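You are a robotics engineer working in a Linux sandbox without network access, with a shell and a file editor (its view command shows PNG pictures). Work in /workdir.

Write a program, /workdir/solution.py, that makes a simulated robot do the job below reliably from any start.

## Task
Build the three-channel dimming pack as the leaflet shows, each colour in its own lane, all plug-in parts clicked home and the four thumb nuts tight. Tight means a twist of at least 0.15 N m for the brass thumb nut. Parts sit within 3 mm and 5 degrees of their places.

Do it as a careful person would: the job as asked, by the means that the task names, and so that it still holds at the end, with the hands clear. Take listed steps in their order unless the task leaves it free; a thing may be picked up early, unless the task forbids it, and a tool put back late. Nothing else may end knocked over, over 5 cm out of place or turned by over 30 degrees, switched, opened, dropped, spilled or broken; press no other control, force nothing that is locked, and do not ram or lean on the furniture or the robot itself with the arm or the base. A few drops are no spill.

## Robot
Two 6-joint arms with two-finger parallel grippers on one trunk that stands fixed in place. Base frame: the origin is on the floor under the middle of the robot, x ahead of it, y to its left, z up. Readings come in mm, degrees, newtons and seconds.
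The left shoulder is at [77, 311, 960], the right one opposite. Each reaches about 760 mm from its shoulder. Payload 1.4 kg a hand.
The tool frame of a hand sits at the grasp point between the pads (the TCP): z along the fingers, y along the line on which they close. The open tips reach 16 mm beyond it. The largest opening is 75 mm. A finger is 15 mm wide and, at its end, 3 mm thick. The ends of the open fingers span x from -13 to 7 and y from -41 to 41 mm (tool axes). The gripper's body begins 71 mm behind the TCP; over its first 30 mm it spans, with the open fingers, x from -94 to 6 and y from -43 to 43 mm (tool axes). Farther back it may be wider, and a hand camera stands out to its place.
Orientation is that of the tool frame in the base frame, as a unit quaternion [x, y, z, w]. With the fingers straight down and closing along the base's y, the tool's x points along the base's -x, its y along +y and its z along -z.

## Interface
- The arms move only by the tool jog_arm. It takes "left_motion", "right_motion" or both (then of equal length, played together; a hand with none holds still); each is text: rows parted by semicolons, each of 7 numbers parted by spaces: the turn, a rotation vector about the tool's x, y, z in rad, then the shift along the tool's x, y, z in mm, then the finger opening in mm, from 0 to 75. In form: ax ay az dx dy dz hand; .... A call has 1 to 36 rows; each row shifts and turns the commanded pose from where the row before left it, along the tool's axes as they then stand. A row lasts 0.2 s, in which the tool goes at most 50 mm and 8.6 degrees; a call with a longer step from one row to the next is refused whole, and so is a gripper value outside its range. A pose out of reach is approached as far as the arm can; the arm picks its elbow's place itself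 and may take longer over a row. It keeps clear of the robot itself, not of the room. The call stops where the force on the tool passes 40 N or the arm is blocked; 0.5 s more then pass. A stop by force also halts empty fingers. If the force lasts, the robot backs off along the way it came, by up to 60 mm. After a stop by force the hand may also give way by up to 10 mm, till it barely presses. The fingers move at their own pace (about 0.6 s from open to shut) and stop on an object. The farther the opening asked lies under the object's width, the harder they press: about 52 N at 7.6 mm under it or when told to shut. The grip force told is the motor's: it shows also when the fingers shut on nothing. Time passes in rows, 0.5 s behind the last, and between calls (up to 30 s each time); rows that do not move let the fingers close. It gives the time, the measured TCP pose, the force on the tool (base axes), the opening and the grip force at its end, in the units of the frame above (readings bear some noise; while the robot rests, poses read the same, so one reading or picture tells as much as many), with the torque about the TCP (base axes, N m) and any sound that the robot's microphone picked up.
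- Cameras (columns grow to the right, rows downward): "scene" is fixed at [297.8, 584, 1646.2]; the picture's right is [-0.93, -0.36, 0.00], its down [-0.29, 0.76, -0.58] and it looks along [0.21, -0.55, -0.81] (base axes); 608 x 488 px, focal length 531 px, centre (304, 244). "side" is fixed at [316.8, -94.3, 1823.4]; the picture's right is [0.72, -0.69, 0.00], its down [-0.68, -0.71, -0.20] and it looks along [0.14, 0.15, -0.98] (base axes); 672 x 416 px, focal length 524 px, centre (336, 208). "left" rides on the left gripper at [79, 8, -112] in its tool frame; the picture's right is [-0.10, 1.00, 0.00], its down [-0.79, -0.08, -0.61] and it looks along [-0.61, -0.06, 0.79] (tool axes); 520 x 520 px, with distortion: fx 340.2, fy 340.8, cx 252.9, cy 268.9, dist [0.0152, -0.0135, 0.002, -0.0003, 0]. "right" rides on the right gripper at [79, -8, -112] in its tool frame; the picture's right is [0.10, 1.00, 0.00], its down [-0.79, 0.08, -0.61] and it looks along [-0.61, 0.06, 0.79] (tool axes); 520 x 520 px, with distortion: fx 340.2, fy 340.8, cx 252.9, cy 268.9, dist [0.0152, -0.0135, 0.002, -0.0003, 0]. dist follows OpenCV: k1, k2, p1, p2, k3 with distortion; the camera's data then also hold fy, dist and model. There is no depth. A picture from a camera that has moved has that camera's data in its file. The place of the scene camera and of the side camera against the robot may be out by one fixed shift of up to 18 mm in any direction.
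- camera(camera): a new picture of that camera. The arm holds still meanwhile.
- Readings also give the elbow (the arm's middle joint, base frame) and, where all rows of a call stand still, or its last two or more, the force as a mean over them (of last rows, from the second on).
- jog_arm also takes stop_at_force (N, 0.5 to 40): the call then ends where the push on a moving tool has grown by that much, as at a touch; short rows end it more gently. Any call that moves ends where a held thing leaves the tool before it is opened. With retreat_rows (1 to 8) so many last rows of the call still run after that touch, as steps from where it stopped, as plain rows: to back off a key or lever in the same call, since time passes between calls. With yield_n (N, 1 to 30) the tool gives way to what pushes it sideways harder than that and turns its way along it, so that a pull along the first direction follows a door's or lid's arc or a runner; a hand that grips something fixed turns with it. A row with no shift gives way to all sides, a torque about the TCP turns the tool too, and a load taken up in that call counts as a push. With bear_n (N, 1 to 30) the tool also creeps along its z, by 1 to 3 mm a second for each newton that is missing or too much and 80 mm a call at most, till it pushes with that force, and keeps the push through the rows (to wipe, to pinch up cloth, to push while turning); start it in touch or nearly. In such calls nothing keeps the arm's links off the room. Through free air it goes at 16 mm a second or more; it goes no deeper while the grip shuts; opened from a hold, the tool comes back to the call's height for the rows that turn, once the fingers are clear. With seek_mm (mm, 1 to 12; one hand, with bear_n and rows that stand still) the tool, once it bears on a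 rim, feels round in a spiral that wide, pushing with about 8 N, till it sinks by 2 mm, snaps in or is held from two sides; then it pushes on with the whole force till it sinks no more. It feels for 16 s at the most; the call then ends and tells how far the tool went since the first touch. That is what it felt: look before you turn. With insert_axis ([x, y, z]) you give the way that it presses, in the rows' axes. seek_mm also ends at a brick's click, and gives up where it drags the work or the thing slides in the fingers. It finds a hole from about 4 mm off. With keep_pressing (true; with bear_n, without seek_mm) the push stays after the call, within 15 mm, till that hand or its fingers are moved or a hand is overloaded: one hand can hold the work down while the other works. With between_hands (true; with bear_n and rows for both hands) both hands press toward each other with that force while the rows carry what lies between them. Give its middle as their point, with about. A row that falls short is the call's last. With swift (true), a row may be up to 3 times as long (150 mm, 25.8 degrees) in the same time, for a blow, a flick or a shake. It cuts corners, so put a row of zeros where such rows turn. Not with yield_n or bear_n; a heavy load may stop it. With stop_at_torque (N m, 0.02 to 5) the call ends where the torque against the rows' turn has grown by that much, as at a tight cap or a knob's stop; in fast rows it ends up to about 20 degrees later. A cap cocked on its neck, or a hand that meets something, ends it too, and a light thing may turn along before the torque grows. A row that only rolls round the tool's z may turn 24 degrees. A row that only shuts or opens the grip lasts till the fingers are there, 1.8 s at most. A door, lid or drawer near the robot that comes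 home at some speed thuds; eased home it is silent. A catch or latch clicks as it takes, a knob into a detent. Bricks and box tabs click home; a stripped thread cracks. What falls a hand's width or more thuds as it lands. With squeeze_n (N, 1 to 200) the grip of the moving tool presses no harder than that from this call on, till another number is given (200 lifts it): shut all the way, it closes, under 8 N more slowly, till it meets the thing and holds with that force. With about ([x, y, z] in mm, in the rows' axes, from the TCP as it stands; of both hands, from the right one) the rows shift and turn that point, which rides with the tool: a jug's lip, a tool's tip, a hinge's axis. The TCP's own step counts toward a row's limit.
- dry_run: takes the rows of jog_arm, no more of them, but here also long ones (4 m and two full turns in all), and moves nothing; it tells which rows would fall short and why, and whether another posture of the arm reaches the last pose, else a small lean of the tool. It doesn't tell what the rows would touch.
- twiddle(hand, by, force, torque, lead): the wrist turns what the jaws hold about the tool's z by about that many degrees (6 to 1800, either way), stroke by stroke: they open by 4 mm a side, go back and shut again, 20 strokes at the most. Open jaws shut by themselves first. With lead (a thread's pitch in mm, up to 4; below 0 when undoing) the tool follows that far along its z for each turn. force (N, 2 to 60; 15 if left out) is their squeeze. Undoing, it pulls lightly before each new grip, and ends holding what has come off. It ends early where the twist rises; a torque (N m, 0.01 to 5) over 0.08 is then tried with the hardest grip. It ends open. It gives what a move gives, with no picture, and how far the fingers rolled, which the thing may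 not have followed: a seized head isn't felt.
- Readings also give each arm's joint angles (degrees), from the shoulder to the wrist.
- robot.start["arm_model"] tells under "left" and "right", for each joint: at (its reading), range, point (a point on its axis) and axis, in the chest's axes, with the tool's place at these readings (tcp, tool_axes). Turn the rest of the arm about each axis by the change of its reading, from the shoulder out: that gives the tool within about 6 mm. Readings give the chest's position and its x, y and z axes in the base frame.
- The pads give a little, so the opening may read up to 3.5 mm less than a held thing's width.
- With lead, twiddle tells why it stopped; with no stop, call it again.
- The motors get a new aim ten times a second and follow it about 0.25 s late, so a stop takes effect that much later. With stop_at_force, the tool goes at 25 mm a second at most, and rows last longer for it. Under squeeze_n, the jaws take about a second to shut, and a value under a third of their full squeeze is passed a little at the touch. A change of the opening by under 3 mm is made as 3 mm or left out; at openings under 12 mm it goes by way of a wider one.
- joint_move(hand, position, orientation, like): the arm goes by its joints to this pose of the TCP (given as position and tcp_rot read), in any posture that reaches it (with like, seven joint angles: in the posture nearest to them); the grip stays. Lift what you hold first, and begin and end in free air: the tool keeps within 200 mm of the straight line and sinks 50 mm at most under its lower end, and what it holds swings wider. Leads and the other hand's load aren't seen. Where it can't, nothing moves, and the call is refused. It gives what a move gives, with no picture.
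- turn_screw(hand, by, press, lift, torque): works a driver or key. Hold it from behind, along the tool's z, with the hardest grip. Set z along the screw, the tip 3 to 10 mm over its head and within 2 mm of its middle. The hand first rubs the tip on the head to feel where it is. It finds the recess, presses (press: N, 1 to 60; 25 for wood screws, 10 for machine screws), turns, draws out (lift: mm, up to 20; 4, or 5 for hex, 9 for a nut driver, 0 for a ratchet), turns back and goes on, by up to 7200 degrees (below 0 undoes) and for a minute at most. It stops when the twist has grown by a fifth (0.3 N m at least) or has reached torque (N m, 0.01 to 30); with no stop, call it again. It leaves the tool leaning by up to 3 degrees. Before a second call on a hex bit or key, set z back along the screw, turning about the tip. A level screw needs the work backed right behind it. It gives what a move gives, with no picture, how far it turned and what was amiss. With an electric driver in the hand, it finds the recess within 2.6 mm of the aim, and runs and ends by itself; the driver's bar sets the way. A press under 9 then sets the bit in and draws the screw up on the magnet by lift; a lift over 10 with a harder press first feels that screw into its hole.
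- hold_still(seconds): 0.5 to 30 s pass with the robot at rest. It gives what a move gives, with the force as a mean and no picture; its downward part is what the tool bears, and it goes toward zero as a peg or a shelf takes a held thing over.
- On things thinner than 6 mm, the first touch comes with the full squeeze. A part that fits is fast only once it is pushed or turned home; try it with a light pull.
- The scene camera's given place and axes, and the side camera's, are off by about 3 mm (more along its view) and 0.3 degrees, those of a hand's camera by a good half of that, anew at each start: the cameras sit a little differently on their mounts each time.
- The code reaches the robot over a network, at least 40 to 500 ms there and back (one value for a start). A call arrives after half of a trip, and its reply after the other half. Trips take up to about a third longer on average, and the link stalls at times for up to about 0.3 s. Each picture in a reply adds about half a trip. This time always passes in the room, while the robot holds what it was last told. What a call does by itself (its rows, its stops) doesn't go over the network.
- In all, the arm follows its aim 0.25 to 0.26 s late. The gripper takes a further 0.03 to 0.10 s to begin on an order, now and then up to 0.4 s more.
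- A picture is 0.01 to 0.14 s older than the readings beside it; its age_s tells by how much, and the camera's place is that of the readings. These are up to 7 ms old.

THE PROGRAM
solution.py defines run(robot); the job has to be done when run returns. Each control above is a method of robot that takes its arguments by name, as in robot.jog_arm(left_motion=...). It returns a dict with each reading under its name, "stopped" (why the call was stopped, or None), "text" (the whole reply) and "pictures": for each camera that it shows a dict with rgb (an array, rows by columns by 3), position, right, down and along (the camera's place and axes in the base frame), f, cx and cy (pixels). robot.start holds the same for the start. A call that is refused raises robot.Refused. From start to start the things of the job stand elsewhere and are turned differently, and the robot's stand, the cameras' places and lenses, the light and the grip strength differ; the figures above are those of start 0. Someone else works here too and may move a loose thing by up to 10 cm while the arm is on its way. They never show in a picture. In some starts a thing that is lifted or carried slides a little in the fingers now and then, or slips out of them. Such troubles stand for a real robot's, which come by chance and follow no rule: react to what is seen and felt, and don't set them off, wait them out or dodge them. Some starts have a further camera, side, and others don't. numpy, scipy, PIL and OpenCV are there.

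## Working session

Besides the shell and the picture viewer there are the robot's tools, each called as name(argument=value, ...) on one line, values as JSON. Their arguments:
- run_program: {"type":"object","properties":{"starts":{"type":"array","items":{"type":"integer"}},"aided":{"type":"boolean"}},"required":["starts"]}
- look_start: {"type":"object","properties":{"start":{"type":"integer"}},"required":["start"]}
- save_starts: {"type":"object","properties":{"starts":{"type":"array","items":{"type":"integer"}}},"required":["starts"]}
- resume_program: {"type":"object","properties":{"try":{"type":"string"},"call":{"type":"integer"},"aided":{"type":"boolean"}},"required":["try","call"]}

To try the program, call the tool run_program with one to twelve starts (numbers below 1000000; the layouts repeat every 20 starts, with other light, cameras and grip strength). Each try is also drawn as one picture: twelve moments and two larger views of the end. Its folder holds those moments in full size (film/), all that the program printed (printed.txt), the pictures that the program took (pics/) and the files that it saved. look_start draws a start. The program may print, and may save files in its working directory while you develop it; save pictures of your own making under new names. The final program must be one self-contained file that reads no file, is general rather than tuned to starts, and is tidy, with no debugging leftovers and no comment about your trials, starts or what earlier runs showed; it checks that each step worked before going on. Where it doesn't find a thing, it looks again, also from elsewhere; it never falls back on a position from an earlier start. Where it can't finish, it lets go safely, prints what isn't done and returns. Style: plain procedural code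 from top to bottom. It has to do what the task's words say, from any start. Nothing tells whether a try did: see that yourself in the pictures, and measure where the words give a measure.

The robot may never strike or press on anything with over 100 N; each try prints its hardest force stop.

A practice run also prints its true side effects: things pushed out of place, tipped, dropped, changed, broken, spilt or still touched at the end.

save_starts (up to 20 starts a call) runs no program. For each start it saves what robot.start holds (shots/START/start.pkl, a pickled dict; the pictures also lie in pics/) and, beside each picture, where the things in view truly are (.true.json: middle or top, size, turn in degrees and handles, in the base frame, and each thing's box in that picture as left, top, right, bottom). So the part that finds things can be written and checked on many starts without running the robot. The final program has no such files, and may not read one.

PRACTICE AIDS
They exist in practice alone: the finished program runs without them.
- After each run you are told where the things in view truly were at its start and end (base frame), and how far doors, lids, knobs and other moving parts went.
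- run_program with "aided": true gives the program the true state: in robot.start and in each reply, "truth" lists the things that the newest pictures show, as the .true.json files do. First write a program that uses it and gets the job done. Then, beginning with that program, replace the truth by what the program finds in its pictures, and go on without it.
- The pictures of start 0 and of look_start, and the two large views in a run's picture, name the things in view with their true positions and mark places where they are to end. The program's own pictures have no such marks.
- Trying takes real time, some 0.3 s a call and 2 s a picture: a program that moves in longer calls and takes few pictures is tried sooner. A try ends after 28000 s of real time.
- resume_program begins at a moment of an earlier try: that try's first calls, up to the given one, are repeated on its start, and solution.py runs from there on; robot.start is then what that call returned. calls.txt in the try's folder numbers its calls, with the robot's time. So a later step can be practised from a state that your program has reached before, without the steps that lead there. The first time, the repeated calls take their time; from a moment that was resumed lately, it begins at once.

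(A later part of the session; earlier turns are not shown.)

```bash
cd /workdir; for s in 123 131 136; do echo "== $s"; grep "drag \|hook\|DRAWN\|BACK\|did not follow" runs/040_start$s/log.txt | cut -c1-150 | head -60; done
```

```text
== 123
[451 c278 v90] hook right t9 y0 139.86925694986996
[463 c287 v90]     drag 6 of 145 F 4.1 L 0.0 [ 9.52 -0.9  -0.5   0.59 -1.52  0.18]
[465 c288 v90]     drag 8 of 145 F 6.9 L 0.0 [14.49 -0.93 -0.16  1.06 -2.52  0.23]
[466 c289 v90]     drag 13 of 145 F 8.2 L -0.5 [10.62 -1.18  2.21  1.07 -1.82  0.12]
[468 c290 v90]     drag 21 of 145 F 9.2 L -1.9 [ 8.51 -2.    4.48  0.86 -1.46 -0.01]
[469 c291 v90]     drag 25 of 145 F 10.6 L -3.4 [11.77 -1.45  4.87  0.9  -2.12 -0.12]
[470 c292 v90]     drag 33 of 145 F 11.6 L -5.2 [ 8.51 -2.38  5.47  0.88 -1.64  0.11]
[472 c293 v90]     drag 38 of 145 F 12.9 L -6.5 [10.49 -3.14  4.18  0.77 -1.61  0.11]
[473 c294 v90]     drag 41 of 145 F 14.4 L -7.7 [12.56 -3.1   4.01  0.78 -1.94  0.23]
[475 c295 v90]     drag 28 of 145 F 13.4 L -9.7 [29.73  0.6   6.36  1.28 -6.   -0.78]
[480 c296 v90]     drag 30 of 145 F 12.4 L -11.7 [13.8   0.57  6.2   0.59 -4.01 -0.81]
[484 c297 v90]     drag 48 of 145 F 12.1 L -12.8 [-2.44 -5.64  3.83 -0.23 -0.28 -0.06]
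[485 c298 v90]     drag 49 of 145 F 15.0 L -13.8 [15.65 -6.2   3.38  0.04 -3.16  0.04]
[487 c299 v90]     drag 35 of 145 F 14.0 L -15.8 [29.61 -1.52  6.26  1.08 -6.77 -0.68]
[492 c300 v90]     drag 38 of 145 F 13.0 L -17.4 [13.16 -2.36  5.15  0.02 -4.34 -0.53]
[501 c308 v91] DRAWN [100.2   -0.86   0.     0.     0.    -0.33]
[501 c308 v91] TROUBLE the case did not follow
[514 c320 v93] hook right t3 y-0 100.51755618908396
[527 c329 v93]     drag 9 of 107 F 3.9 L 0.0 [ 7.15 -2.51 -1.18  0.48 -1.08  0.26]
[528 c330 v93]     drag 10 of 107 F 6.7 L 0.0 [15.17 -2.7  -0.57  0.52 -2.75  0.25]
[530 c331 v93]     drag 14 of 107 F 8.1 L -0.2 [11.97 -2.15  1.39  0.53 -2.4   0.14]
[531 c332 v93]     drag 22 of 107 F 9.0 L -1.2 [ 7.29 -2.1   3.55  0.77 -1.36  0.05]
[533 c333 v93]     drag 30 of 107 F 10.0 L -2.6 [ 8.67 -2.02  4.48  0.47 -1.44 -0.19]
[534 c334 v93]     drag 36 of 107 F 11.2 L -4.0 [ 9.88 -2.08  4.51  0.71 -1.63 -0.06]
[536 c335 v93]     drag 41 of 107 F 12.5 L -5.3 [10.67 -2.21  4.34  0.63 -2.06 -0.18]
[537 c336 v93]     drag 47 of 107 F 13.8 L -6.4 [10.37 -2.85  3.67  0.19 -1.48 -0.2 ]
[538 c337 v93]     drag 51 of 107 F 15.1 L -7.6 [11.25 -2.59  3.95  0.33 -2.02 -0.08]
[540 c338 v93]     drag 58 of 107 F 16.3 L -8.9 [ 9.56 -2.62  4.23  0.34 -1.77  0.04]
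[541 c339 v93]     drag 63 of 107 F 17.6 L -10.2 [11.06 -2.57  4.32  0.36 -1.97  0.04]
[543 c340 v93]     drag 68 of 107 F 18.9 L -11.6 [10.45 -3.19  4.65 -0.07 -1.83 -0.09]
[544 c341 v93]     drag 63 of 107 F 17.9 L -13.0 [21.66  0.82  4.51  0.63 -4.42  0.61]
[549 c342 v93]     drag 101 of 107 F 15.1 L -14.0 [-22.91  -4.95   3.46  -0.51   4.51   1.68]
[551 c343 v93]     drag 102 of 107 F 17.2 L -15.1 [ 9.04 -4.79  3.6  -0.45 -2.61  1.62]
[552 c344 v93]     drag 115 of 107 F 16.7 L -15.9 [-4.18 -5.88  3.14 -0.48  0.11  2.11]
[564 c352 v94] DRAWN [0.44 3.22 0.   0.   0.   1.64]
[3319 c1922 v492]     drag 12 of 139 F 3.4 L 9.0 [-3.67 -2.01  0.96 -0.39  0.37 -0.63]
[3320 c1923 v492]     drag 16 of 139 F 4.9 L 8.8 [-12.35  -2.04   1.56  -0.64   2.11   0.17]
[3321 c1924 v492]     drag 31 of 139 F 5.1 L 8.7 [-1.36 -2.75  1.19 -0.44  0.06 -0.69]
[3323 c1925 v492]     drag 45 of 139 F 5.3 L 8.4 [-1.83 -2.23  1.69 -0.5  -0.   -0.66]
[3324 c1926 v492]     drag 60 of 139 F 5.4 L 8.4 [-1.13 -3.02  0.79 -0.82 -0.33 -0.45]
[3326 c1927 v492]     drag 71 of 139 F 6.0 L 8.3 [-4.99 -1.22  1.31 -0.83  0.89 -0.75]
[3327 c1928 v492]     drag 88 of 139 F 5.8 L 7.8 [ 1.25  0.13  2.18 -0.66 -0.81 -0.48]
[3328 c1929 v492]     drag 103 of 139 F 6.0 L 7.8 [-1.04 -1.31  1.11 -0.52 -0.75 -0.84]
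[3330 c1930 v492]     drag 117 of 139 F 6.3 L 7.7 [-2.52 -1.06  1.29 -0.74  0.45  0.34]
[3332 c1931 v492]     drag 126 of 139 F 5.3 L 7.7 [-6.86 -1.29 -0.02 -0.77  1.31  0.25]
[3334 c1932 v492]     drag 148 of 139 F 4.5 L 7.5 [ 5.99 -4.26  1.46 -0.38 -1.06 -1.09]
[3344 c1940 v493] BACK [ 6.75 -3.7   0.    0.    0.   -0.92]
== 131
[217 c161 v57] hook left t18 y-0 140.0
[228 c170 v57]     drag 8 of 146 F 4.0 L 0.0 [ 8.22  1.24 -1.87 -0.72 -0.94  0.34]
[229 c171 v57]     drag 10 of 146 F 5.6 L 0.0 [13.59  1.02 -0.18 -0.59 -2.09  0.23]
[230 c172 v57]     drag 15 of 146 F 6.9 L -0.4 [10.83  0.24  2.07 -0.97 -2.09  0.39]
[231 c173 v57]     drag 20 of 146 F 8.3 L -1.2 [11.63  0.03  2.88 -0.99 -1.87  0.49]
[232 c174 v57]     drag 26 of 146 F 9.5 L -2.4 [ 9.84 -0.5   4.09 -1.03 -1.52  0.7 ]
[234 c175 v57]     drag 32 of 146 F 10.7 L -4.2 [10.01 -0.15  5.54 -1.03 -1.66  0.68]
[235 c176 v57]     drag 38 of 146 F 11.9 L -6.1 [ 9.83 -0.6   5.78 -1.06 -1.66  0.78]
[236 c177 v57]     drag 30 of 146 F 10.9 L -8.1 [23.98 -3.94  9.41 -1.95 -4.76  1.33]
[240 c178 v57]     drag 29 of 146 F 9.9 L -10.1 [16.97 -5.15 10.21 -1.9  -4.65  1.71]
[244 c179 v57]     drag 29 of 146 F 8.9 L -12.1 [16.17 -6.52  9.79 -2.13 -4.42  1.58]
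[248 c180 v57]     drag 29 of 146 F 7.9 L -14.1 [16.18 -6.5   9.71 -2.22 -4.64  1.48]
[256 c188 v58] DRAWN [112.35  -0.97   0.     0.     0.     1.17]
[256 c188 v58] TROUBLE the case did not follow
[266 c200 v60] hook left t12 y1 111.93687798355893
[272 c205 v60]     drag 7 of 117 F 4.0 L 0.0 [ 8.7   0.21 -1.77 -0.99 -0.95 -0.19]
[274 c206 v60]     drag 10 of 117 F 5.6 L 0.0 [13.37  0.05 -0.36 -1.19 -2.21 -0.3 ]
[275 c207 v60]     drag 11 of 117 F 8.4 L 0.0 [14.5  -0.24 -0.15 -1.2  -2.33 -0.18]
[276 c208 v60]     drag 17 of 117 F 9.7 L -0.3 [10.55 -0.29  1.82 -1.24 -1.42 -0.07]
[277 c209 v60]     drag 26 of 117 F 10.5 L -1.7 [ 7.04 -0.65  4.44 -1.15 -0.98  0.06]
[278 c210 v60]     drag 33 of 117 F 11.6 L -3.7 [ 9.22 -1.03  6.09 -1.39 -1.22  0.17]
[280 c211 v60]     drag 37 of 117 F 13.0 L -5.6 [11.42 -1.12  5.73 -1.38 -1.45  0.07]
[281 c212 v60]     drag 28 of 117 F 12.0 L -7.6 [25.4  -4.95  8.29 -2.1  -4.78  0.83]
[285 c213 v60]     drag 26 of 117 F 11.0 L -9.6 [17.51 -6.43  8.38 -2.02 -4.55  1.02]
[289 c214 v60]     drag 26 of 117 F 10.0 L -11.6 [16.43 -6.99  8.17 -2.02 -4.43  1.01]
[292 c215 v60]     drag 44 of 117 F 9.7 L -12.6 [-2.28 -0.11  3.39 -0.74 -0.19  0.12]
[294 c216 v60]     drag 30 of 117 F 8.7 L -14.6 [30.47 -5.41  8.15 -2.08 -6.98  0.85]
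[302 c224 v61] DRAWN [82.52  0.99  0.    0.    0.    0.85]
[302 c224 v61] TROUBLE the case did not follow
[312 c236 v63] hook left t3 y2 82.9891606990414
[319 c242 v63]     drag 9 of 90 F 3.8 L -0.1 [ 6.64  4.18  1.33 -0.33 -0.64  0.17]
[320 c243 v63]     drag 11 of 90 F 6.6 L -0.2 [14.55  4.24  1.14 -0.51 -2.39  0.04]
[322 c244 v63]     drag 15 of 90 F 8.0 L -0.7 [11.5   3.32  2.25 -0.65 -2.06  0.37]
[323 c245 v63]     drag 19 of 90 F 9.4 L -1.7 [11.62  2.4   3.58 -0.67 -1.85  0.59]
[324 c246 v63]     drag 26 of 90 F 10.5 L -2.8 [ 9.36  1.75  3.82 -0.8  -1.53  0.69]
[325 c247 v63]     drag 31 of 90 F 11.8 L -4.2 [10.87  1.69  4.38 -0.8  -1.55  0.67]
[327 c248 v63]     drag 23 of 90 F 10.8 L -5.7 [24.27 -1.96  4.63 -1.54 -4.88  1.34]
[330 c249 v63]     drag 41 of 90 F 10.6 L -7.0 [-1.88  1.97  4.38 -0.39  0.17  0.45]
[331 c250 v63]     drag 48 of 90 F 11.6 L -8.2 [ 8.52  3.11  4.06 -0.57 -1.61  0.18]
[332 c251 v63]     drag 56 of 90 F 12.6 L -9.5 [ 8.03  3.73  4.21 -0.36 -1.3   0.17]
[334 c252 v63]     drag 62 of 90 F 13.7 L -10.8 [ 9.49  4.18  4.32 -0.58 -1.67  0.03]
[335 c253 v63]     drag 52 of 90 F 12.7 L -12.8 [26.66 -2.69  6.13 -1.87 -5.81  0.57]
[339 c254 v63]     drag 69 of 90 F 12.6 L -13.8 [-1.45  3.44  3.33  0.18 -0.62  0.05]
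[340 c255 v63]     drag 70 of 90 F 15.4 L -14.8 [14.92  3.44  3.58 -0.19 -3.76 -0.21]
[342 c256 v63]     drag 85 of 90 F 15.5 L -15.7 [ 0.89  4.61  3.29 -0.49 -0.25 -0.71]
[342 c257 v63]     drag 90 of 90 F 15.9 L -16.2 [ 3.41  4.96  2.19 -0.6  -0.74 -0.84]
[352 c265 v64] DRAWN [12.02 -0.1   0.    0.    0.   -0.13]
[2322 c1546 v390]     drag 18 of 129 F 2.7 L 7.9 [ 2.29  4.59  3.74  0.07 -1.3   1.14]
[2323 c1547 v390]     drag 25 of 129 F 3.9 L 7.7 [-9.71  4.91  1.47  1.1   1.9   0.11]
[2324 c1548 v390]     drag 27 of 129 F 5.5 L 7.5 [-13.83   5.26   1.49   1.39   2.62  -0.32]
[2325 c1549 v390]     drag 38 of 129 F 4.5 L 7.5 [-4.76  6.93 -0.08  1.41  0.75  0.66]
[2328 c1550 v390]     drag 57 of 129 F 4.2 L 7.4 [ 2.55 10.07  1.34  1.16 -0.54  2.04]
[2329 c1551 v390]     drag 64 of 129 F 5.3 L 7.3 [-9.28 10.62  1.21  1.83  1.82  0.67]
[2330 c1552 v390]     drag 74 of 129 F 5.9 L 6.6 [-5.27 10.14  2.67  1.58  0.77  1.04]
[2331 c1553 v390]     drag 87 of 129 F 6.4 L 6.6 [-3.82 10.5   0.94  1.6   0.53  1.78]
[2332 c1554 v390]     drag 101 of 129 F 6.6 L 6.3 [-1.72  9.78  1.79  1.43  0.33  2.  ]
[2333 c1555 v390]     drag 117 of 129 F 6.6 L 6.3 [ 0.27 10.44  1.13  1.56 -0.38  2.09]
[2335 c1556 v390]     drag 135 of 129 F 6.3 L 5.9 [ 1.96 10.49  1.84  1.44 -0.83  2.26]
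[2344 c1564 v391] BACK [2.31 9.91 0.   0.   0.   1.41]
== 136
[250 c184 v63] hook left t12 y0 136.12206274321056
[258 c190 v63]     drag 8 of 142 F 4.0 L 0.0 [ 8.2  -0.13  0.91 -0.48 -1.2  -0.14]
[259 c191 v63]     drag 9 of 142 F 6.7 L -0.2 [14.68 -0.65  1.53 -1.1  -2.86 -0.21]
[261 c192 v63]     drag 14 of 142 F 8.1 L -1.3 [11.02 -1.85  3.71 -1.28 -1.73  0.25]
[262 c193 v63]     drag 21 of 142 F 9.1 L -2.5 [ 8.67 -2.15  3.89 -1.28 -1.54  0.48]
[263 c194 v63]     drag 27 of 142 F 10.3 L -4.3 [10.   -3.63  5.51 -1.6  -2.05  0.67]
[264 c195 v63]     drag 32 of 142 F 11.7 L -5.9 [11.23 -3.75  4.99 -1.83 -1.96  0.65]
[266 c196 v63]     drag 37 of 142 F 13.0 L -7.3 [11.3  -4.23  4.51 -1.73 -1.63  0.89]
[267 c197 v63]     drag 30 of 142 F 12.0 L -9.3 [22.5  -7.15  8.6  -2.56 -4.69  1.24]
[271 c198 v63]     drag 32 of 142 F 11.0 L -11.3 [ 14.48 -11.99   8.85  -3.14  -3.91   1.32]
[275 c199 v63]     drag 32 of 142 F 10.0 L -13.3 [ 15.53 -15.66   9.21  -3.91  -4.07   1.04]
[279 c200 v63]     drag 29 of 142 F 9.0 L -15.3 [ 19.33 -19.53   9.83  -4.89  -5.26   0.95]
[293 c209 v64] DRAWN [106.97   1.44   0.     0.     0.     1.85]
[293 c209 v64] TROUBLE the case did not follow
[308 c222 v66] hook left t6 y2 106.58153926449381
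[319 c230 v66]     drag 8 of 112 F 3.9 L 0.0 [ 7.85  0.18  0.05 -0.72 -0.71  0.11]
[320 c231 v66]     drag 9 of 112 F 6.8 L 0.0 [15.49 -0.2   0.1  -0.85 -2.09  0.06]
[321 c232 v66]     drag 13 of 112 F 8.2 L 0.0 [12.02 -1.65  0.84 -0.84 -1.89  0.29]
[322 c233 v66]     drag 22 of 112 F 9.1 L -0.9 [ 6.93 -2.15  3.15 -0.87 -1.    0.75]
[324 c234 v66]     drag 29 of 112 F 10.1 L -2.3 [ 9.18 -3.01  4.6  -1.03 -1.49  0.95]
[325 c235 v66]     drag 39 of 112 F 10.9 L -3.7 [ 6.27 -3.81  4.53 -1.46 -1.3   0.93]
[326 c236 v66]     drag 33 of 112 F 9.9 L -5.7 [22.38 -6.59  6.61 -2.05 -5.01  1.4 ]
[329 c237 v66]     drag 48 of 112 F 9.9 L -7.2 [ 0.75 -6.65  4.82 -1.46 -0.42  1.05]
[331 c238 v66]     drag 55 of 112 F 11.1 L -8.2 [ 9.55 -5.52  3.46 -1.8  -1.57  0.63]
[332 c239 v66]     drag 64 of 112 F 11.9 L -9.0 [ 7.31 -5.61  2.93 -1.78 -1.26  0.85]
[334 c240 v66]     drag 59 of 112 F 10.9 L -11.0 [ 21.27 -10.1    6.81  -2.73  -4.41   1.09]
[337 c241 v66]     drag 58 of 112 F 9.9 L -13.0 [ 16.92 -14.51   6.87  -3.2   -4.23   1.33]
[340 c242 v66]     drag 71 of 112 F 10.3 L -13.1 [  3.43 -13.71   1.21  -3.12  -0.91   0.82]
[342 c243 v66]     drag 56 of 112 F 9.3 L -15.1 [ 31.6  -19.25   6.92  -4.37  -7.16   0.98]
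[355 c252 v67] DRAWN [51.35  2.77  0.    0.    0.    1.54]
[355 c252 v67] TROUBLE the case did not follow
[371 c265 v69] hook left t-0 y3 48.78908082321544
[380 c273 v69]     drag 10 of 55 F 3.8 L 0.0 [ 6.3  -0.05 -0.58 -1.12 -0.71  0.16]
[382 c274 v69]     drag 11 of 55 F 6.6 L 0.0 [15.07  0.08 -1.3  -1.39 -2.59 -0.04]
[383 c275 v69]     drag 14 of 55 F 8.1 L 0.0 [13.03 -1.9   0.49 -1.37 -2.5   0.18]
[384 c276 v69]     drag 22 of 55 F 9.1 L -0.1 [ 8.51 -2.34  1.22 -1.51 -1.41  0.88]
[385 c277 v69]     drag 34 of 55 F 9.6 L -0.9 [ 4.06 -2.41  3.   -1.38 -0.45  1.19]
[387 c278 v69]     drag 44 of 55 F 10.2 L -2.2 [ 5.56 -3.16  4.2  -2.05 -1.15  1.25]
[388 c279 v69]     drag 53 of 55 F 11.0 L -3.3 [ 6.6  -3.05  3.75 -1.95 -1.33  1.53]
[389 c280 v69]     drag 56 of 55 F 11.2 L -4.4 [ 2.7  -3.58  3.76 -1.77 -0.54  1.66]
[397 c287 v70] DRAWN [4.67 1.34 0.   0.   0.   2.21]
[2518 c1674 v415]     drag 20 of 137 F 2.5 L 8.3 [ 3.81  4.4   2.83  0.62 -0.81  0.14]
[2520 c1675 v415]     drag 27 of 137 F 3.7 L 7.3 [-9.55  7.06  3.35  1.81  1.95 -1.72]
[2521 c1676 v415]     drag 29 of 137 F 5.3 L 6.9 [-13.89   8.31   2.16   1.74   2.98  -2.15]
[2522 c1677 v415]     drag 40 of 137 F 5.8 L 6.7 [-4.72  7.79  1.49  1.35  1.11 -1.36]
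[2523 c1678 v415]     drag 48 of 137 F 6.8 L 6.4 [-8.67  7.07  1.63  1.75  1.44 -1.41]
[2524 c1679 v415]     drag 59 of 137 F 7.5 L 6.3 [-5.32  5.59  1.39  2.04  1.18 -0.85]
[2525 c1680 v415]     drag 73 of 137 F 7.6 L 6.2 [-1.52  5.88  1.24  1.93  0.44  0.12]
[2526 c1681 v415]     drag 87 of 137 F 8.0 L 6.2 [-2.87  5.75  0.86  1.87  0.08  0.2 ]
[2528 c1682 v415]     drag 108 of 137 F 7.0 L 6.2 [ 5.16  6.43 -2.03  1.43 -1.48  1.19]
[2531 c1683 v415]     drag 131 of 137 F 6.0 L 6.1 [ 7.81 11.66  1.25  1.88 -1.53  2.11]
[2532 c1684 v415]     drag 147 of 137 F 5.4 L 6.1 [ 5.16 11.38  0.62  1.88 -1.14  1.75]
[2541 c1692 v416] BACK [5.97 9.6  0.   0.   0.   1.42]
```

```bash
cd /workdir; ls runs | tail -32 | tr '\n' ' '; for d in runs/039_*; do echo "== $d"; grep "hook\|DRAWN\|did not follow" $d/log.txt | cut -c1-120 | head -8; done; for s in 124 126 128 134 135 137 138; do echo "== $s"; grep "hook\|DRAWN\|did not follow" runs/040_start$s/log.txt | cut -c1-150 | head; done
```

```text
037_start75 037_start77 038_start83 038_start84 038_start86 038_start88 038_start90 038_start91 038_start94 038_start95 038_start97 038_start98 039_start100 039_start101 039_start102 039_start105 039_start107 039_start109 039_start110 039_start112 039_start113 039_start119 040_start123 040_start124 040_start126 040_start128 040_start131 040_start134 040_start135 040_start136 040_start137 040_start138 == runs/039_start100
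[176 c139 v51] hook left t27 y-1 140.0
[208 c164 v52] DRAWN [103.53  -2.6    0.     0.     0.     2.02]
[208 c164 v52] TROUBLE the case did not follow
[218 c176 v54] hook left t21 y1 103.07995776418193
[245 c198 v55] DRAWN [46.18  0.29  0.    0.    0.    4.04]
[245 c198 v55] TROUBLE the case did not follow
[256 c210 v57] hook left t9 y5 48.063212213819895
[283 c230 v58] DRAWN [5.52 0.15 0.   0.   0.   1.  ]
== runs/039_start101
[239 c164 v57] hook left t-0 y-1 53.380210194634685
[263 c183 v58] DRAWN [ 2.09 -1.06  0.    0.    0.    0.04]
== runs/039_start102
[249 c187 v63] hook right t-0 y-0 130.4003406215826
[277 c211 v64] DRAWN [-0.12 -0.07  0.    0.    0.   -1.88]
== runs/039_start105
[231 c131 v51] hook right t-0 y-0 42.26047122228681
[263 c153 v52] DRAWN [ 6.6  1.2  0.   0.   0.  -0.8]
== runs/039_start107
[195 c134 v52] hook left t-0 y0 36.28448978086436
[228 c157 v53] DRAWN [5.89 1.67 0.   0.   0.   1.2 ]
== runs/039_start109
[209 c138 v51] hook right t-0 y-0 37.492394390130016
[235 c159 v52] DRAWN [ 3.54 -0.21  0.    0.    0.   -1.27]
== runs/039_start110
[257 c170 v57] hook right t-0 y-1 133.41713270966522
[290 c195 v58] DRAWN [-3.7   0.37  0.    0.    0.   -1.84]
== runs/039_start112
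[242 c134 v51] hook right t-0 y0 34.03783451910243
[269 c152 v52] DRAWN [ 4.88  0.97  0.    0.    0.   -1.09]
== runs/039_start113
== runs/039_start119
== 124
[262 c156 v57] hook right t-0 y-0 88.75988681154234
[302 c184 v58] DRAWN [ 5.24  1.63  0.    0.    0.   -2.61]
== 126
[259 c171 v60] hook right t-0 y-1 97.59066780322638
[292 c196 v61] DRAWN [ 3.28  0.74  0.    0.    0.   -1.38]
== 128
[182 c132 v51] hook right t-0 y-0 88.48846205091502
[210 c155 v52] DRAWN [ 4.71  1.74  0.    0.    0.   -1.44]
== 134
[222 c159 v57] hook right t-0 y-0 38.24531098308876
[243 c177 v58] DRAWN [ 5.31  2.33  0.    0.    0.   -0.94]
== 135
[362 c216 v69] hook left t3 y1 90.485543253429
[421 c249 v70] DRAWN [15.44 -1.02  0.    0.    0.    1.75]
== 137
[168 c105 v45] hook left t-0 y0 49.51951049002042
[195 c125 v46] DRAWN [ 3.62 -0.09  0.    0.    0.    0.98]
== 138
[281 c200 v63] hook right t-0 y-0 90.0431581345888
[319 c229 v64] DRAWN [ 1.55 -1.32  0.    0.    0.   -1.61]
```

```bash
cd /workdir; sed -n '176,182p' runs/040_start131/calls.txt | cut -c1-400; ls runs/040_start131 | head -20; cat dev/hooks.py | head -80
```

```text
176 234.8 s jog_arm
177 236.5 s jog_arm
178 240.4 s jog_arm
179 244.2 s jog_arm
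180 248.1 s jog_arm
181 249.1 s jog_arm
182 250.5 s jog_arm
calls.txt
ck101.pkl
ck1132.pkl
ck1215.pkl
ck1300.pkl
ck1340.pkl
ck1381.pkl
ck1419.pkl
ck1456.pkl
ck1494.pkl
ck1529.pkl
ck1564.pkl
ck1569.pkl
ck188.pkl
ck224.pkl
ck265.pkl
ck29.pkl
ck300.pkl
ck348.pkl
ck384.pkl
import pickle, os, sys, time, traceback
np.set_printoptions(precision=2,suppress=True,linewidth=220)
U6=np.array([1,1,1,DEG,DEG,DEG])
START=int(os.getcwd().split('start')[-1].split('_')[0]) if 'start' in os.getcwd() else 0
DBG=dict(n=0,tag='',calls=0)
class Counting:
    def __init__(s,robot): s.r=robot; s.start=robot.start; s.Refused=robot.Refused
    def __getattr__(s,name):
        f=getattr(s.r,name)
        def g(*a,**k):
            DBG['calls']+=1; r=f(*a,**k)
            if name!='camera':
                t=r['text']; snd=[l for l in t.split('\n') if any(w in l.lower() for w in ('sound','heard','click','thud','crack','microphone'))]
                snd+=[l[:200] for l in t.split('\n') if 'out of reach' in l]
                if snd or r['stopped']: log('  !!',name,r['stopped'],snd)
            return r
        return g
def look(camera):
    r=state['robot'].camera(camera=camera); state['sounds']+=r['text'].partition('heard:')[2]; p=r['pictures'][camera]; v=make_view(p,camera if camera in HANDS else None); DBG['n']+=1; v['n']=DBG['n']
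    q=dict(p); q['rgb']=cv2.imencode('.png',p['rgb'])[1]
    slim=lambda x:x and {k:w for k,w in x.items() if k!='shape'}
    extra=dict(parts=[slim(x) for x in state['parts']],held=slim(state[camera].get('held')),grey=state[camera].get('grey'),doubt=state.get('doubt'),numbers=state['numbers']) if v['hand'] else None
    pickle.dump(dict(p=q,hand=v['hand'],gap=v.get('gap'),joints=v.get('joints'),tag=DBG['tag'],extra=extra,terms=state[camera]['terms'] if v['hand'] else None,mount=state[camera]['mount'] if v['hand'] else None,case=state.get('case'),clock=state['reply']['clock']),open(f"v{DBG['n']:04d}.pkl",'wb'))
    return v
def shape_of(part): return PLATE if part['kind']=='plate' else KINDS[part['kind']]['shape']
def checkpoint(name=''):
    S={k:v for k,v in state.items() if k!='robot' and not isinstance(k,tuple)}; S['reply']={k:v for k,v in state['reply'].items() if k!='pictures'}
    pickle.dump((S,dict(DBG)),open(f"ck{DBG['calls']}.pkl",'wb')); log('CK',DBG['calls'],name)
def resume(robot):
    """True if the try is a resumed one; the state is then loaded."""
    if robot.start.get('clock',1)==0: return False
    run,call=open('/workdir/tmp/resume.txt').read().split()
    S,D=pickle.load(open(f'/workdir/runs/{run}/ck{call}.pkl','rb')); state.clear(); state.update(S); DBG.update(D); state['robot']=robot
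    for p in state['parts']+[state[h]['held'] for h in HANDS if state[h].get('held')]: p['shape']=shape_of(p)
    return True
_log=open('log.txt','a',buffering=1)
def log(*a): print(f"[{state['reply'].get('clock',0):.0f} c{DBG['calls']} v{DBG['n']}]",*a,file=_log)
def tiltyaw(T): return 't%.0f y%.0f'%(math.asin(np.clip(T[2,0],-1,1))/DEG*-1, math.atan2(-T[0,1],T[1,1])/DEG)
def brief(p): return f"{p['colour']} {p['kind']} {carry(inverse(state['case']),[p['pose'][:3,3]])[0].round(1)} tilt {math.acos(np.clip(p['pose'][2,2],-1,1))/DEG:.0f}"+''.join(f' {k} {p[k]:.2f}' for k in ('score','lead','marks','sunk') if k in p)
_resume=resume
def resume(robot):
    ok=_resume(robot)
    if ok: state.setdefault('station',state['case']); state.setdefault('sounds','')
    return ok
```

```bash
cd /workdir; awk '/hook left t18/,/DRAWN/' runs/040_start131/log.txt | cut -c1-330 | head -30;  awk '/hook right t3/,/DRAWN/' runs/040_start123/log.txt | cut -c1-330 | grep '!!'; for s in 135 124 126; do awk '/hook /,/DRAWN/' runs/040_start$s/log.txt | cut -c1-200 | grep "drag\|!!"; echo; done
```

```text
[217 c161 v57] hook left t18 y-0 140.0
[218 c162 v57]     anchor left [-0.09  0.19 -0.4   0.26  0.14  0.12]
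[226 c169 v57]     creep [-0.29  0.74  0.42 -0.14 -0.    0.39]
[228 c170 v57]     drag 8 of 146 F 4.0 L 0.0 [ 8.22  1.24 -1.87 -0.72 -0.94  0.34]
[229 c171 v57]     drag 10 of 146 F 5.6 L 0.0 [13.59  1.02 -0.18 -0.59 -2.09  0.23]
[230 c172 v57]     drag 15 of 146 F 6.9 L -0.4 [10.83  0.24  2.07 -0.97 -2.09  0.39]
[231 c173 v57]     drag 20 of 146 F 8.3 L -1.2 [11.63  0.03  2.88 -0.99 -1.87  0.49]
[232 c174 v57]     drag 26 of 146 F 9.5 L -2.4 [ 9.84 -0.5   4.09 -1.03 -1.52  0.7 ]
[234 c175 v57]     drag 32 of 146 F 10.7 L -4.2 [10.01 -0.15  5.54 -1.03 -1.66  0.68]
[235 c176 v57]     drag 38 of 146 F 11.9 L -6.1 [ 9.83 -0.6   5.78 -1.06 -1.66  0.78]
[235 c177 v57]   !! jog_arm stopped in row 3 (left hand): the arm was blocked (hand on something outside); the commanded pose is now the measured one []
[236 c177 v57]     drag 30 of 146 F 10.9 L -8.1 [23.98 -3.94  9.41 -1.95 -4.76  1.33]
[236 c178 v57]   !! jog_arm stopped in row 14 (left hand): the arm was blocked (hand on something outside); the commanded pose is now the measured one []
[240 c178 v57]     drag 29 of 146 F 9.9 L -10.1 [16.97 -5.15 10.21 -1.9  -4.65  1.71]
[240 c179 v57]   !! jog_arm stopped in row 14 (left hand): the arm was blocked (hand on something outside); the commanded pose is now the measured one []
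[244 c179 v57]     drag 29 of 146 F 8.9 L -12.1 [16.17 -6.52  9.79 -2.13 -4.42  1.58]
[244 c180 v57]   !! jog_arm stopped in row 14 (left hand): the arm was blocked (hand on something outside); the commanded pose is now the measured one []
[248 c180 v57]     drag 29 of 146 F 7.9 L -14.1 [16.18 -6.5   9.71 -2.22 -4.64  1.48]
[252 c183 v57]     anchor left [ 0.02 -0.23  0.4  -0.8   0.38  0.38]
[254 c185 v57]     anchor left [-0.04  0.11 -0.22  0.19  0.02  0.04]
[256 c188 v58]     case match 0.80 n 1198 [ 1.92  2.91  1.03 -0.2   0.04  0.12]
[256 c188 v58] DRAWN [112.35  -0.97   0.     0.     0.     1.17]
[543 c341 v93]   !! jog_arm stopped in row 3 (right hand): the arm was blocked (hand on something outside); the commanded pose is now the measured one []
[376 c225 v69]     drag 9 of 97 F 3.9 L 0.0 [ 7.2   1.02 -1.15 -0.79 -0.96 -0.21]
[377 c226 v69]     drag 10 of 97 F 6.7 L 0.0 [14.91  0.25  0.04 -0.76 -2.7  -0.1 ]
[379 c227 v69]     drag 13 of 97 F 8.2 L 0.0 [13.08 -0.76 -0.01 -0.76 -2.38  0.01]
[380 c228 v69]     drag 20 of 97 F 9.3 L -0.4 [ 9.06 -1.5   2.01 -0.78 -1.62  0.47]
[382 c229 v69]     drag 29 of 97 F 10.2 L -1.2 [ 7.24 -2.9   3.09 -1.01 -1.22  0.92]
[383 c230 v69]     drag 36 of 97 F 11.2 L -2.3 [ 8.71 -3.08  3.63 -1.25 -1.27  1.26]
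[384 c231 v69]     drag 45 of 97 F 12.1 L -3.6 [ 7.16 -3.58  4.26 -1.13 -1.1   1.48]
[386 c232 v69]     drag 54 of 97 F 12.9 L -4.9 [ 6.85 -3.28  4.29 -1.14 -0.81  1.59]
[387 c233 v69]     drag 63 of 97 F 13.7 L -6.0 [ 6.75 -2.47  3.79 -1.14 -0.86  1.58]
[389 c234 v69]     drag 71 of 97 F 14.6 L -7.1 [ 7.94 -2.83  3.64 -1.25 -1.03  1.69]
[390 c235 v69]     drag 78 of 97 F 15.7 L -8.2 [ 9.21 -2.9   3.73 -1.13 -1.07  1.8 ]
[390 c236 v69]   !! jog_arm stopped in row 3 (left hand): the arm was blocked (hand on something outside); the commanded pose is now the measured one []
[392 c236 v69]     drag 69 of 97 F 14.7 L -10.2 [24.97 -8.51  6.41 -2.34 -5.23  2.24]
[392 c237 v69]   !! jog_arm stopped in row 15 (left hand): the arm was blocked (hand on something outside); the commanded pose is now the measured one []
[396 c237 v69]     drag 72 of 97 F 13.7 L -12.1 [ 13.86 -12.55   5.81  -3.04  -3.86   2.26]
[400 c238 v69]     drag 92 of 97 F 13.2 L -12.8 [-4.3  -9.16  2.72 -2.51  0.8   1.35]
[400 c239 v69]   !! jog_arm stopped in row 2 (left hand): the arm was blocked (hand on something outside); the commanded pose is now the measured one []
[402 c239 v69]     drag 75 of 97 F 12.2 L -14.8 [ 25.83 -15.66   6.34  -4.02  -6.09   1.66]
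[402 c240 v69]   !! jog_arm stopped in row 15 (left hand): the arm was blocked (hand on something outside); the commanded pose is now the measured one []
[406 c240 v69]     drag 79 of 97 F 11.2 L -16.6 [ 12.56 -18.63   5.45  -4.18  -3.43   1.54]

[275 c165 v57]     drag 10 of 95 F 3.8 L 0.0 [ 6.25 -0.75  0.65  0.49 -1.16  0.42]
[276 c166 v57]     drag 10 of 95 F 6.6 L -0.0 [15.25 -0.66  1.02  1.08 -3.44  0.6 ]
[278 c167 v57]     drag 14 of 95 F 8.1 L -0.1 [12.66 -0.24  1.17  0.85 -2.54  0.39]
[279 c168 v57]     drag 21 of 95 F 9.1 L -0.8 [ 8.5   0.66  2.81  1.09 -1.67 -0.3 ]
[280 c169 v57]     drag 26 of 95 F 10.5 L -1.5 [11.17  1.15  2.73  1.33 -2.03 -0.43]
[282 c170 v57]     drag 37 of 95 F 11.1 L -2.4 [ 5.37  1.14  3.32  1.12 -1.05 -0.87]
[283 c171 v57]     drag 45 of 95 F 12.1 L -3.4 [ 8.14  1.49  3.44  0.91 -1.32 -1.23]
[285 c172 v57]     drag 53 of 95 F 13.0 L -4.4 [ 7.94  0.9   3.46  0.59 -1.12 -1.34]
[286 c173 v57]     drag 64 of 95 F 13.5 L -4.9 [ 4.35  0.15  2.32  0.84 -0.47 -1.23]
[288 c174 v57]     drag 74 of 95 F 14.3 L -5.4 [ 6.17  0.78  2.1   0.75 -0.98 -1.36]
[289 c175 v57]     drag 85 of 95 F 15.0 L -5.9 [ 5.77  0.88  2.42  0.78 -0.91 -1.48]
[290 c176 v57]     drag 92 of 95 F 15.8 L -6.3 [ 6.84  1.17  2.03  0.91 -0.94 -1.6 ]
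[291 c177 v57]     drag 99 of 95 F 15.9 L -6.8 [ 0.5   0.24  2.17  0.92  0.42 -1.59]

[266 c176 v60]     drag 10 of 104 F 3.8 L 0.0 [ 6.3  -1.01 -1.27  0.75 -0.83  0.24]
[267 c177 v60]     drag 11 of 104 F 6.5 L 0.0 [14.79 -0.62 -0.59  0.69 -2.89  0.34]
[268 c178 v60]     drag 14 of 104 F 8.0 L 0.0 [12.63 -0.01 -0.03  1.04 -2.46  0.11]
[270 c179 v60]     drag 22 of 104 F 9.0 L -0.4 [ 8.22  0.81  1.93  1.05 -1.35 -0.35]
[271 c180 v60]     drag 29 of 104 F 10.1 L -1.1 [ 8.9   1.23  2.75  1.14 -1.5  -0.47]
[272 c181 v60]     drag 38 of 104 F 10.9 L -1.9 [ 6.94  1.68  3.11  1.24 -1.08 -0.7 ]
[274 c182 v60]     drag 49 of 104 F 11.6 L -2.7 [ 5.77  2.09  3.05  1.1  -1.13 -1.16]
[275 c183 v60]     drag 59 of 104 F 12.3 L -3.7 [ 5.46  1.82  3.36  1.31 -0.83 -1.29]
[276 c184 v60]     drag 69 of 104 F 13.1 L -4.2 [ 6.56  1.34  2.33  1.18 -0.4  -1.4 ]
[276 c185 v60]   !! jog_arm stopped in row 3 (right hand): the arm was blocked; the commanded pose is now the measured one []
[278 c185 v60]     drag 63 of 104 F 12.1 L -5.0 [21.46  4.43  2.95  1.77 -4.21 -2.23]
[281 c186 v60]     drag 89 of 104 F 10.9 L -5.5 [-9.88 -0.25  2.17  0.53  1.93 -1.15]
[282 c187 v60]     drag 97 of 104 F 11.8 L -5.9 [ 7.83 -0.78  2.03  0.65 -1.32 -0.94]
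[283 c188 v60]     drag 106 of 104 F 12.0 L -6.3 [ 1.29 -1.12  2.13  1.01  0.03 -0.95]
```

```bash
cd /workdir; F='refit\|creep\|line_up\|found\|case match\|twist\|  end \|drag \|anchor\|stops so far'; grep -v "$F" runs/040_start126/log.txt | awk -F'[][ ]' '$2>1450 && $2<1960' | cut -c1-230 | head -70
```

```text
[1456 c989 v266]   NUT LANDED [ 1.6   1.85  6.48 -0.46 -0.07  0.28] stroke 31 aim [1.3 0. ]
[1456 c989 v266]     gauged [1.62 1.89 6.4 ]
[1461 c991 v266]   PULL [-0.42 -1.    1.15 -0.24  0.08  0.17] [-0.6, 0.0, -3.2] 22.0
[1466 c996 v268]   nut turns 0.42 [ 0.07 -0.15  4.39]
[1491 c1004 v270]   nut turns 1.67 [0.27 0.35 2.38]
[1515 c1012 v272]   nut turns 2.92 [ 0.06 -0.13  1.79]
[1540 c1020 v274]   nut turns 4.17 [ 0.37  0.23 -0.22]
[1566 c1028 v276]   nut turns 5.42 [ 0.34  0.41 -1.56]
[1587 c1040 v278]   nut turns 6.14 [ 0.52  0.52 -2.46]
[1600 c1050 v278] CK 1050 DONE fit_part nut yellow rss 269 cpu 60
[1614 c1059 v281]   examined yellow nut [-133.1  248.6  -13. ] tilt 0 score 0.60 lead 0.43 marks 1.95 sunk 2.01 3 views
[1614 c1059 v281] plan yellow nut [-133.1  248.6  -13. ] tilt 0 score 0.60 lead 0.43 marks 1.95 sunk 2.01 ('left', 24.0, '1.7', 't-0 y-20', 't-0 y-2', True)
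[1632 c1074 v282]     shut 22.4 for 24.0 55.9
[1645 c1084 v286]   NUT LANDED [-1.03 -0.39  5.63 -0.35  0.16  0.05] stroke 31 aim [0. 0.]
[1645 c1084 v286]     gauged [-1.57 -0.36  6.4 ]
[1651 c1087 v287]   NUT LANDED [-1.59 -0.4   6.27 -0.26  0.19  0.47] stroke 31 aim [0. 0.]
[1651 c1087 v287]     gauged [-1.69 -0.39  6.4 ]
[1656 c1090 v288]   NUT LANDED [-1.55 -0.37  6.22 -0.33 -0.06  0.02] stroke 31 aim [0. 0.]
[1656 c1090 v288]     gauged [-1.68 -0.36  6.4 ]
[1662 c1093 v289]   NUT LANDED [ 2.14 -0.04  7.04 -0.66  0.25  0.2 ] stroke 31 aim [0. 0.]
[1662 c1093 v289]     gauged [ 2.59 -0.08  6.4 ]
[1668 c1096 v290]   NUT LANDED [ 3.52  0.95  6.4  -0.22 -0.01 -0.  ] stroke 31 aim [1.3 0. ]
[1668 c1096 v290]     gauged [3.52 0.95 6.4 ]
[1673 c1099 v291]   NUT LANDED [ 0.57  2.63  6.39 -0.34  0.07  0.21] stroke 31 aim [-1.17  0.56]
[1673 c1099 v291]     gauged [0.56 2.63 6.4 ]
[1678 c1101 v291]   PULL [ 0.37 -1.19  2.76 -0.24  0.04 -0.08] [-0.2, 0.3, -0.5] 22.0
[1684 c1106 v293]   nut turns 0.42 False
[1709 c1114 v295]   nut turns 1.67 False
[1731 c1119 v295] TROUBLE the nut did not get tight
[1731 c1119 v295] CK 1119 trouble
[1843 c1195 v324]   examined yellow nut [-25.3  94.2  38.3] tilt 0 score 0.73 lead 0.65 marks 1.95 sunk -39.22 3 views
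[1843 c1195 v324] plan yellow nut [-25.3  94.2  38.3] tilt 0 score 0.73 lead 0.65 marks 1.95 sunk -39.22 ('left', 24.0, '1.9', 't0 y-31', 't-0 y-3', True)
[1857 c1206 v325]     shut 22.8 for 24.0 55.9
[1873 c1218 v330]   NUT LANDED [-0.54 -0.18  5.16  0.04 -0.51 -0.31] stroke 31 aim [0. 0.]
[1873 c1218 v330]     gauged [-1.61 -0.2   6.4 ]
[1878 c1221 v331]   NUT LANDED [-1.63 -0.36  6.35  0.02  0.18 -0.25] stroke 31 aim [0. 0.]
[1878 c1221 v331]     gauged [-1.67 -0.36  6.4 ]
[1884 c1224 v332]   NUT LANDED [ 0.6  -2.82  7.11 -0.55 -0.38 -0.2 ] stroke 31 aim [0. 0.]
[1884 c1224 v332]     gauged [ 1.2  -2.82  6.4 ]
[1890 c1227 v333]   NUT LANDED [-0.81 -0.29  5.48 -0.32  0.09 -0.05] stroke 31 aim [0. 0.]
[1890 c1227 v333]     gauged [-1.58 -0.29  6.4 ]
[1895 c1230 v334]   NUT LANDED [ 2.08 -1.19  6.92 -0.61  0.13 -0.38] stroke 31 aim [1.3 0. ]
[1895 c1230 v334]     gauged [ 2.52 -1.19  6.4 ]
[1900 c1232 v334]   PULL [-1.27  0.17  0.09  0.    0.36 -0.04] [-3.9, 0.8, -5.8] 22.4
[1906 c1237 v336]   nut turns 0.42 [-0.22 -0.1   3.92]
[1930 c1245 v338]   nut turns 1.67 [-1.01 -0.33  3.86]
[1955 c1253 v340]   nut turns 2.92 [-0.41 -0.2   1.66]
```

```bash
cd /workdir; F='refit\|creep\|line_up\|found\|case match\|twist\|  end \|drag \|anchor\|stops so far'; grep -v "$F" runs/040_start137/log.txt | awk -F'[][ ]' '($2>1200 && $2<1340) || ($2>2020 && $2<2240)' | cut -c1-230 | head -90
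```

```text
[1205 c783 v218]   examined yellow nut [-123.   170.9   -0.9] tilt 0 score 0.99 lead 0.66 marks 1.95 sunk -0.05 3 views
[1205 c783 v218] plan yellow nut [-123.   170.9   -0.9] tilt 0 score 0.99 lead 0.66 marks 1.95 sunk -0.05 ('left', 24.0, '3.5', 't-0 y40', 't-0 y60', False)
[1220 c795 v219]     shut 22.3 for 24.0 58.1
[1242 c810 v224]   examined yellow nut [-126.    45.3   -0.9] tilt 0 score 0.95 lead 0.70 marks 1.95 sunk -0.16 3 views
[1242 c810 v224] plan yellow nut [-126.    45.3   -0.9] tilt 0 score 0.95 lead 0.70 marks 1.95 sunk -0.16 ('right', 24.0, '1.7', 't-0 y-39', 't-0 y110', True)
[1260 c822 v225]     shut 22.7 for 24.0 58.1
[1272 c831 v229] TROUBLE the right arm cannot bring the nut to its seat
[1272 c831 v229] CK 831 trouble
[1306 c854 v234]   examined yellow nut [ -76.3 -152.9   -0.7] tilt 0 score 0.88 lead 0.67 marks 1.95 sunk -0.48 3 views
[1306 c854 v234] plan yellow nut [ -76.3 -152.9   -0.7] tilt 0 score 0.88 lead 0.67 marks 1.95 sunk -0.48 ('right', 24.0, '1.3', 't-0 y126', 't-0 y110', True)
[1320 c864 v235]     shut 22.5 for 24.0 58.4
[1337 c874 v239]   NUT LANDED [-0.61 -0.02  5.36  0.08  0.1  -0.2 ] stroke 14 aim [0. 0.]
[1337 c874 v239]     gauged [-1.26  0.09  6.4 ]
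[2036 c1217 v315]     shut 15.8 for 17.0 58.2
[2054 c1228 v320]   TOUCH lens [-2.1   0.88  5.88  0.02 -1.62 -0.33] excess -0.9 tool over aim -1.6
[2060 c1231 v321]   LANDED lens [-1.06 -2.28  6.   -0.44 -0.74 -0.09] aim [0. 0.] tips 2.2
[2066 c1234 v322]   LANDED lens [-1.75 -2.03  5.8  -0.16  0.02 -0.54] aim [0. 0.] tips 2.5
[2073 c1237 v323]   LANDED lens [ 0.96  0.11  0.3  -0.15  0.27 -0.28] aim [0. 0.] tips 2.0
[2075 c1238 v323]     press 22 J2 6.8 
[2078 c1239 v323]     press 29 J2 9.0 
[2078 c1240 v323]   !! jog_arm stopped in row 9 (left hand): the arm was blocked (hand on something outside); the commanded pose is now the measured one []
[2080 c1240 v323]     press 36 J2 11.3 
[2089 c1247 v323]   HIGHER [ 0.14 -0.87 -3.34  0.12  0.11  0.06]
[2097 c1253 v324]   LANDED lens [ 1.27  0.42  0.46 -0.24  0.12 -0.28] aim [1.2 0. ] tips 1.1
[2101 c1254 v324]     press 36 J2 11.3 
[2101 c1255 v324]   !! jog_arm stopped in row 7 (left hand): the force on the tool passed its limit at 43 N (the readings are from after the stop); the commanded pose is now the measured one []
[2103 c1255 v324]     press 44 J2 13.6 
[2103 c1256 v324]   !! jog_arm stopped in row 7 (left hand): the force on the tool passed its limit at 50 N (the readings are from after the stop); the commanded pose is now the measured one []
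[2105 c1256 v324]     press 51 J2 15.8 
[2105 c1256 v324] TROUBLE the lens did not go home
[2105 c1256 v324] CK 1256 trouble
[2144 c1282 v329]   examined green lens [-98.1 -61.2  -5. ] tilt 0 score 0.89 lead 0.19 marks 0.00 sunk -0.98 3 views
[2144 c1282 v329] plan green lens [-98.1 -61.2  -5. ] tilt 0 score 0.89 lead 0.19 marks 0.00 sunk -0.98 ('left', 17.0, '0.7', 't-0 y-144', 't-0 y-11', True)
[2170 c1297 v330]     shut 16.0 for 17.0 58.0
[2188 c1308 v335]   TOUCH lens [ 0.83  3.23  6.73 -0.22 -0.22 -0.18] excess -0.1 tool over aim -0.4
[2194 c1311 v336]   LANDED lens [ 2.43  2.    6.82 -0.02 -0.36  0.01] aim [0. 0.] tips 2.6
[2200 c1314 v337]   LANDED lens [-0.25  0.41  0.91 -0.08 -0.14 -0.01] aim [0. 0.] tips 2.7
[2200 c1315 v337]   !! jog_arm None ['heard: snap']
[2202 c1315 v337]     press 22 J2 6.8 snap
[2202 c1316 v338]   HOME lens [-1.12 -0.14  0.35 -0.1  -0.26 -0.12]
[2206 c1319 v338] CK 1319 DONE fit_part lens green rss 270 cpu 76
[2220 c1328 v341]   examined blue lens [-137.8 -237.3   -5.7] tilt 0 score 0.84 lead 0.14 marks 0.00 sunk 0.45 3 views
[2220 c1328 v341] plan blue lens [-137.8 -237.3   -5.7] tilt 0 score 0.84 lead 0.14 marks 0.00 sunk 0.45 ('right', 17.0, '0.7', 't-4 y39', 't-4 y-22', True)
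[2232 c1336 v342]     shut 15.8 for 17.0 58.7
```

```bash
cd /workdir; grep -n "def settle" -A32 src/55_room.py src/60_calib.py src/70_grasp.py src/30_motion.py | cut -d- -f3- | head -60; grep -h "HIGHER" runs/03[5-9]*/log.txt runs/040*/log.txt | cut -c1-100; awk -F'[][ ]' '($2>2070 && $2<2100)' runs/040_start137/log.txt | cut -c1-200
```

```text
src/55_room.py:100:def settle(hand, goal, within):
    """Creeps up on a goal close by, without leaning on whatever may be in the way."""
    spent = np.zeros(3)
    for _ in range(4):
        error = step_between(tool_pose(hand), goal)
        askew = np.linalg.norm(error[3:]) > .6 * DEG
        shift = np.clip(spent + .9 * error[:3], -4, 4) - spent
        if np.linalg.norm(shift) < .9 * within and not askew:
            break
        nudge(hand, np.r_[shift, .8 * askew * error[3:]])
        spent += shift


def park(hand):
    side = 1 if hand == 'left' else -1
    pose = frame(SHOULDER[hand] + [205, side * 115, 25], tool_turn(side * 20 * DEG, 0))
    if apart(tool_pose(hand), pose) > 40:
        travel(hand, pose)


def take_turn(hand):
    """Clears the other arm away so that this one can work, from a commanded pose that is made known anew."""
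    park(HANDS[1 - HANDS.index(hand)])
    state[hand]['anchored'] = False


def bearing(hand, point):
    return math.atan2(point[1] - SHOULDER[hand][1], point[0] - SHOULDER[hand][0])


def viewpoint(hand, target, heading, slant, distance):
    """The reachable tool pose nearest to the wish that shows the target in the picture's free upper half."""
    turns, slants, ranges = (grid.ravel() for grid in np.meshgrid(
[916 c721 v180]   HIGHER [-0.17  0.22 -0.88 -0.1  -0.23 -0.03]
[574 c432 v117]   HIGHER [ 0.32 -0.56 -0.61 -0.49  0.16  0.05]
[737 c507 v144]   HIGHER [-0.04  0.19 -0.03 -0.24  0.25  0.01]
[1212 c902 v227]   HIGHER [-0.08  0.57 -1.05  0.16  0.02 -0.11]
[2089 c1247 v323]   HIGHER [ 0.14 -0.87 -3.34  0.12  0.11  0.06]
[2073 c1237 v323]     refit lens [0.35 0.34 0.23 0.1 ] match 0.94 n 7 col 1.00 [ 0.84  0.17  0.52 -0.    0.1  -0.  ]
[2073 c1237 v323]     case match 0.95 n 391 [ 0.65  0.26  0.01 -0.16 -0.05  0.09]
[2073 c1237 v323]   LANDED lens [ 0.96  0.11  0.3  -0.15  0.27 -0.28] aim [0. 0.] tips 2.0
[2075 c1238 v323]     press 22 J2 6.8 
[2078 c1239 v323]     press 29 J2 9.0 
[2078 c1240 v323]   !! jog_arm stopped in row 9 (left hand): the arm was blocked (hand on something outside); the commanded pose is now the measured one []
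[2080 c1240 v323]     press 36 J2 11.3 
[2089 c1247 v323]   HIGHER [ 0.14 -0.87 -3.34  0.12  0.11  0.06]
[2090 c1248 v323]     anchor left [-0.05  0.12 -1.06  0.78  0.01 -0.02]
[2097 c1253 v324]     refit lens [ 0.15  0.15 -0.03 -0.11] match 0.74 n 7 col 0.99 [ 0.1  -0.42  0.09  0.    0.01 -0.  ]
[2097 c1253 v324]     case match 0.91 n 426 [-0.64  0.08  0.07  0.02 -0.    0.  ]
[2097 c1253 v324]   LANDED lens [ 1.27  0.42  0.46 -0.24  0.12 -0.28] aim [1.2 0. ] tips 1.1
```

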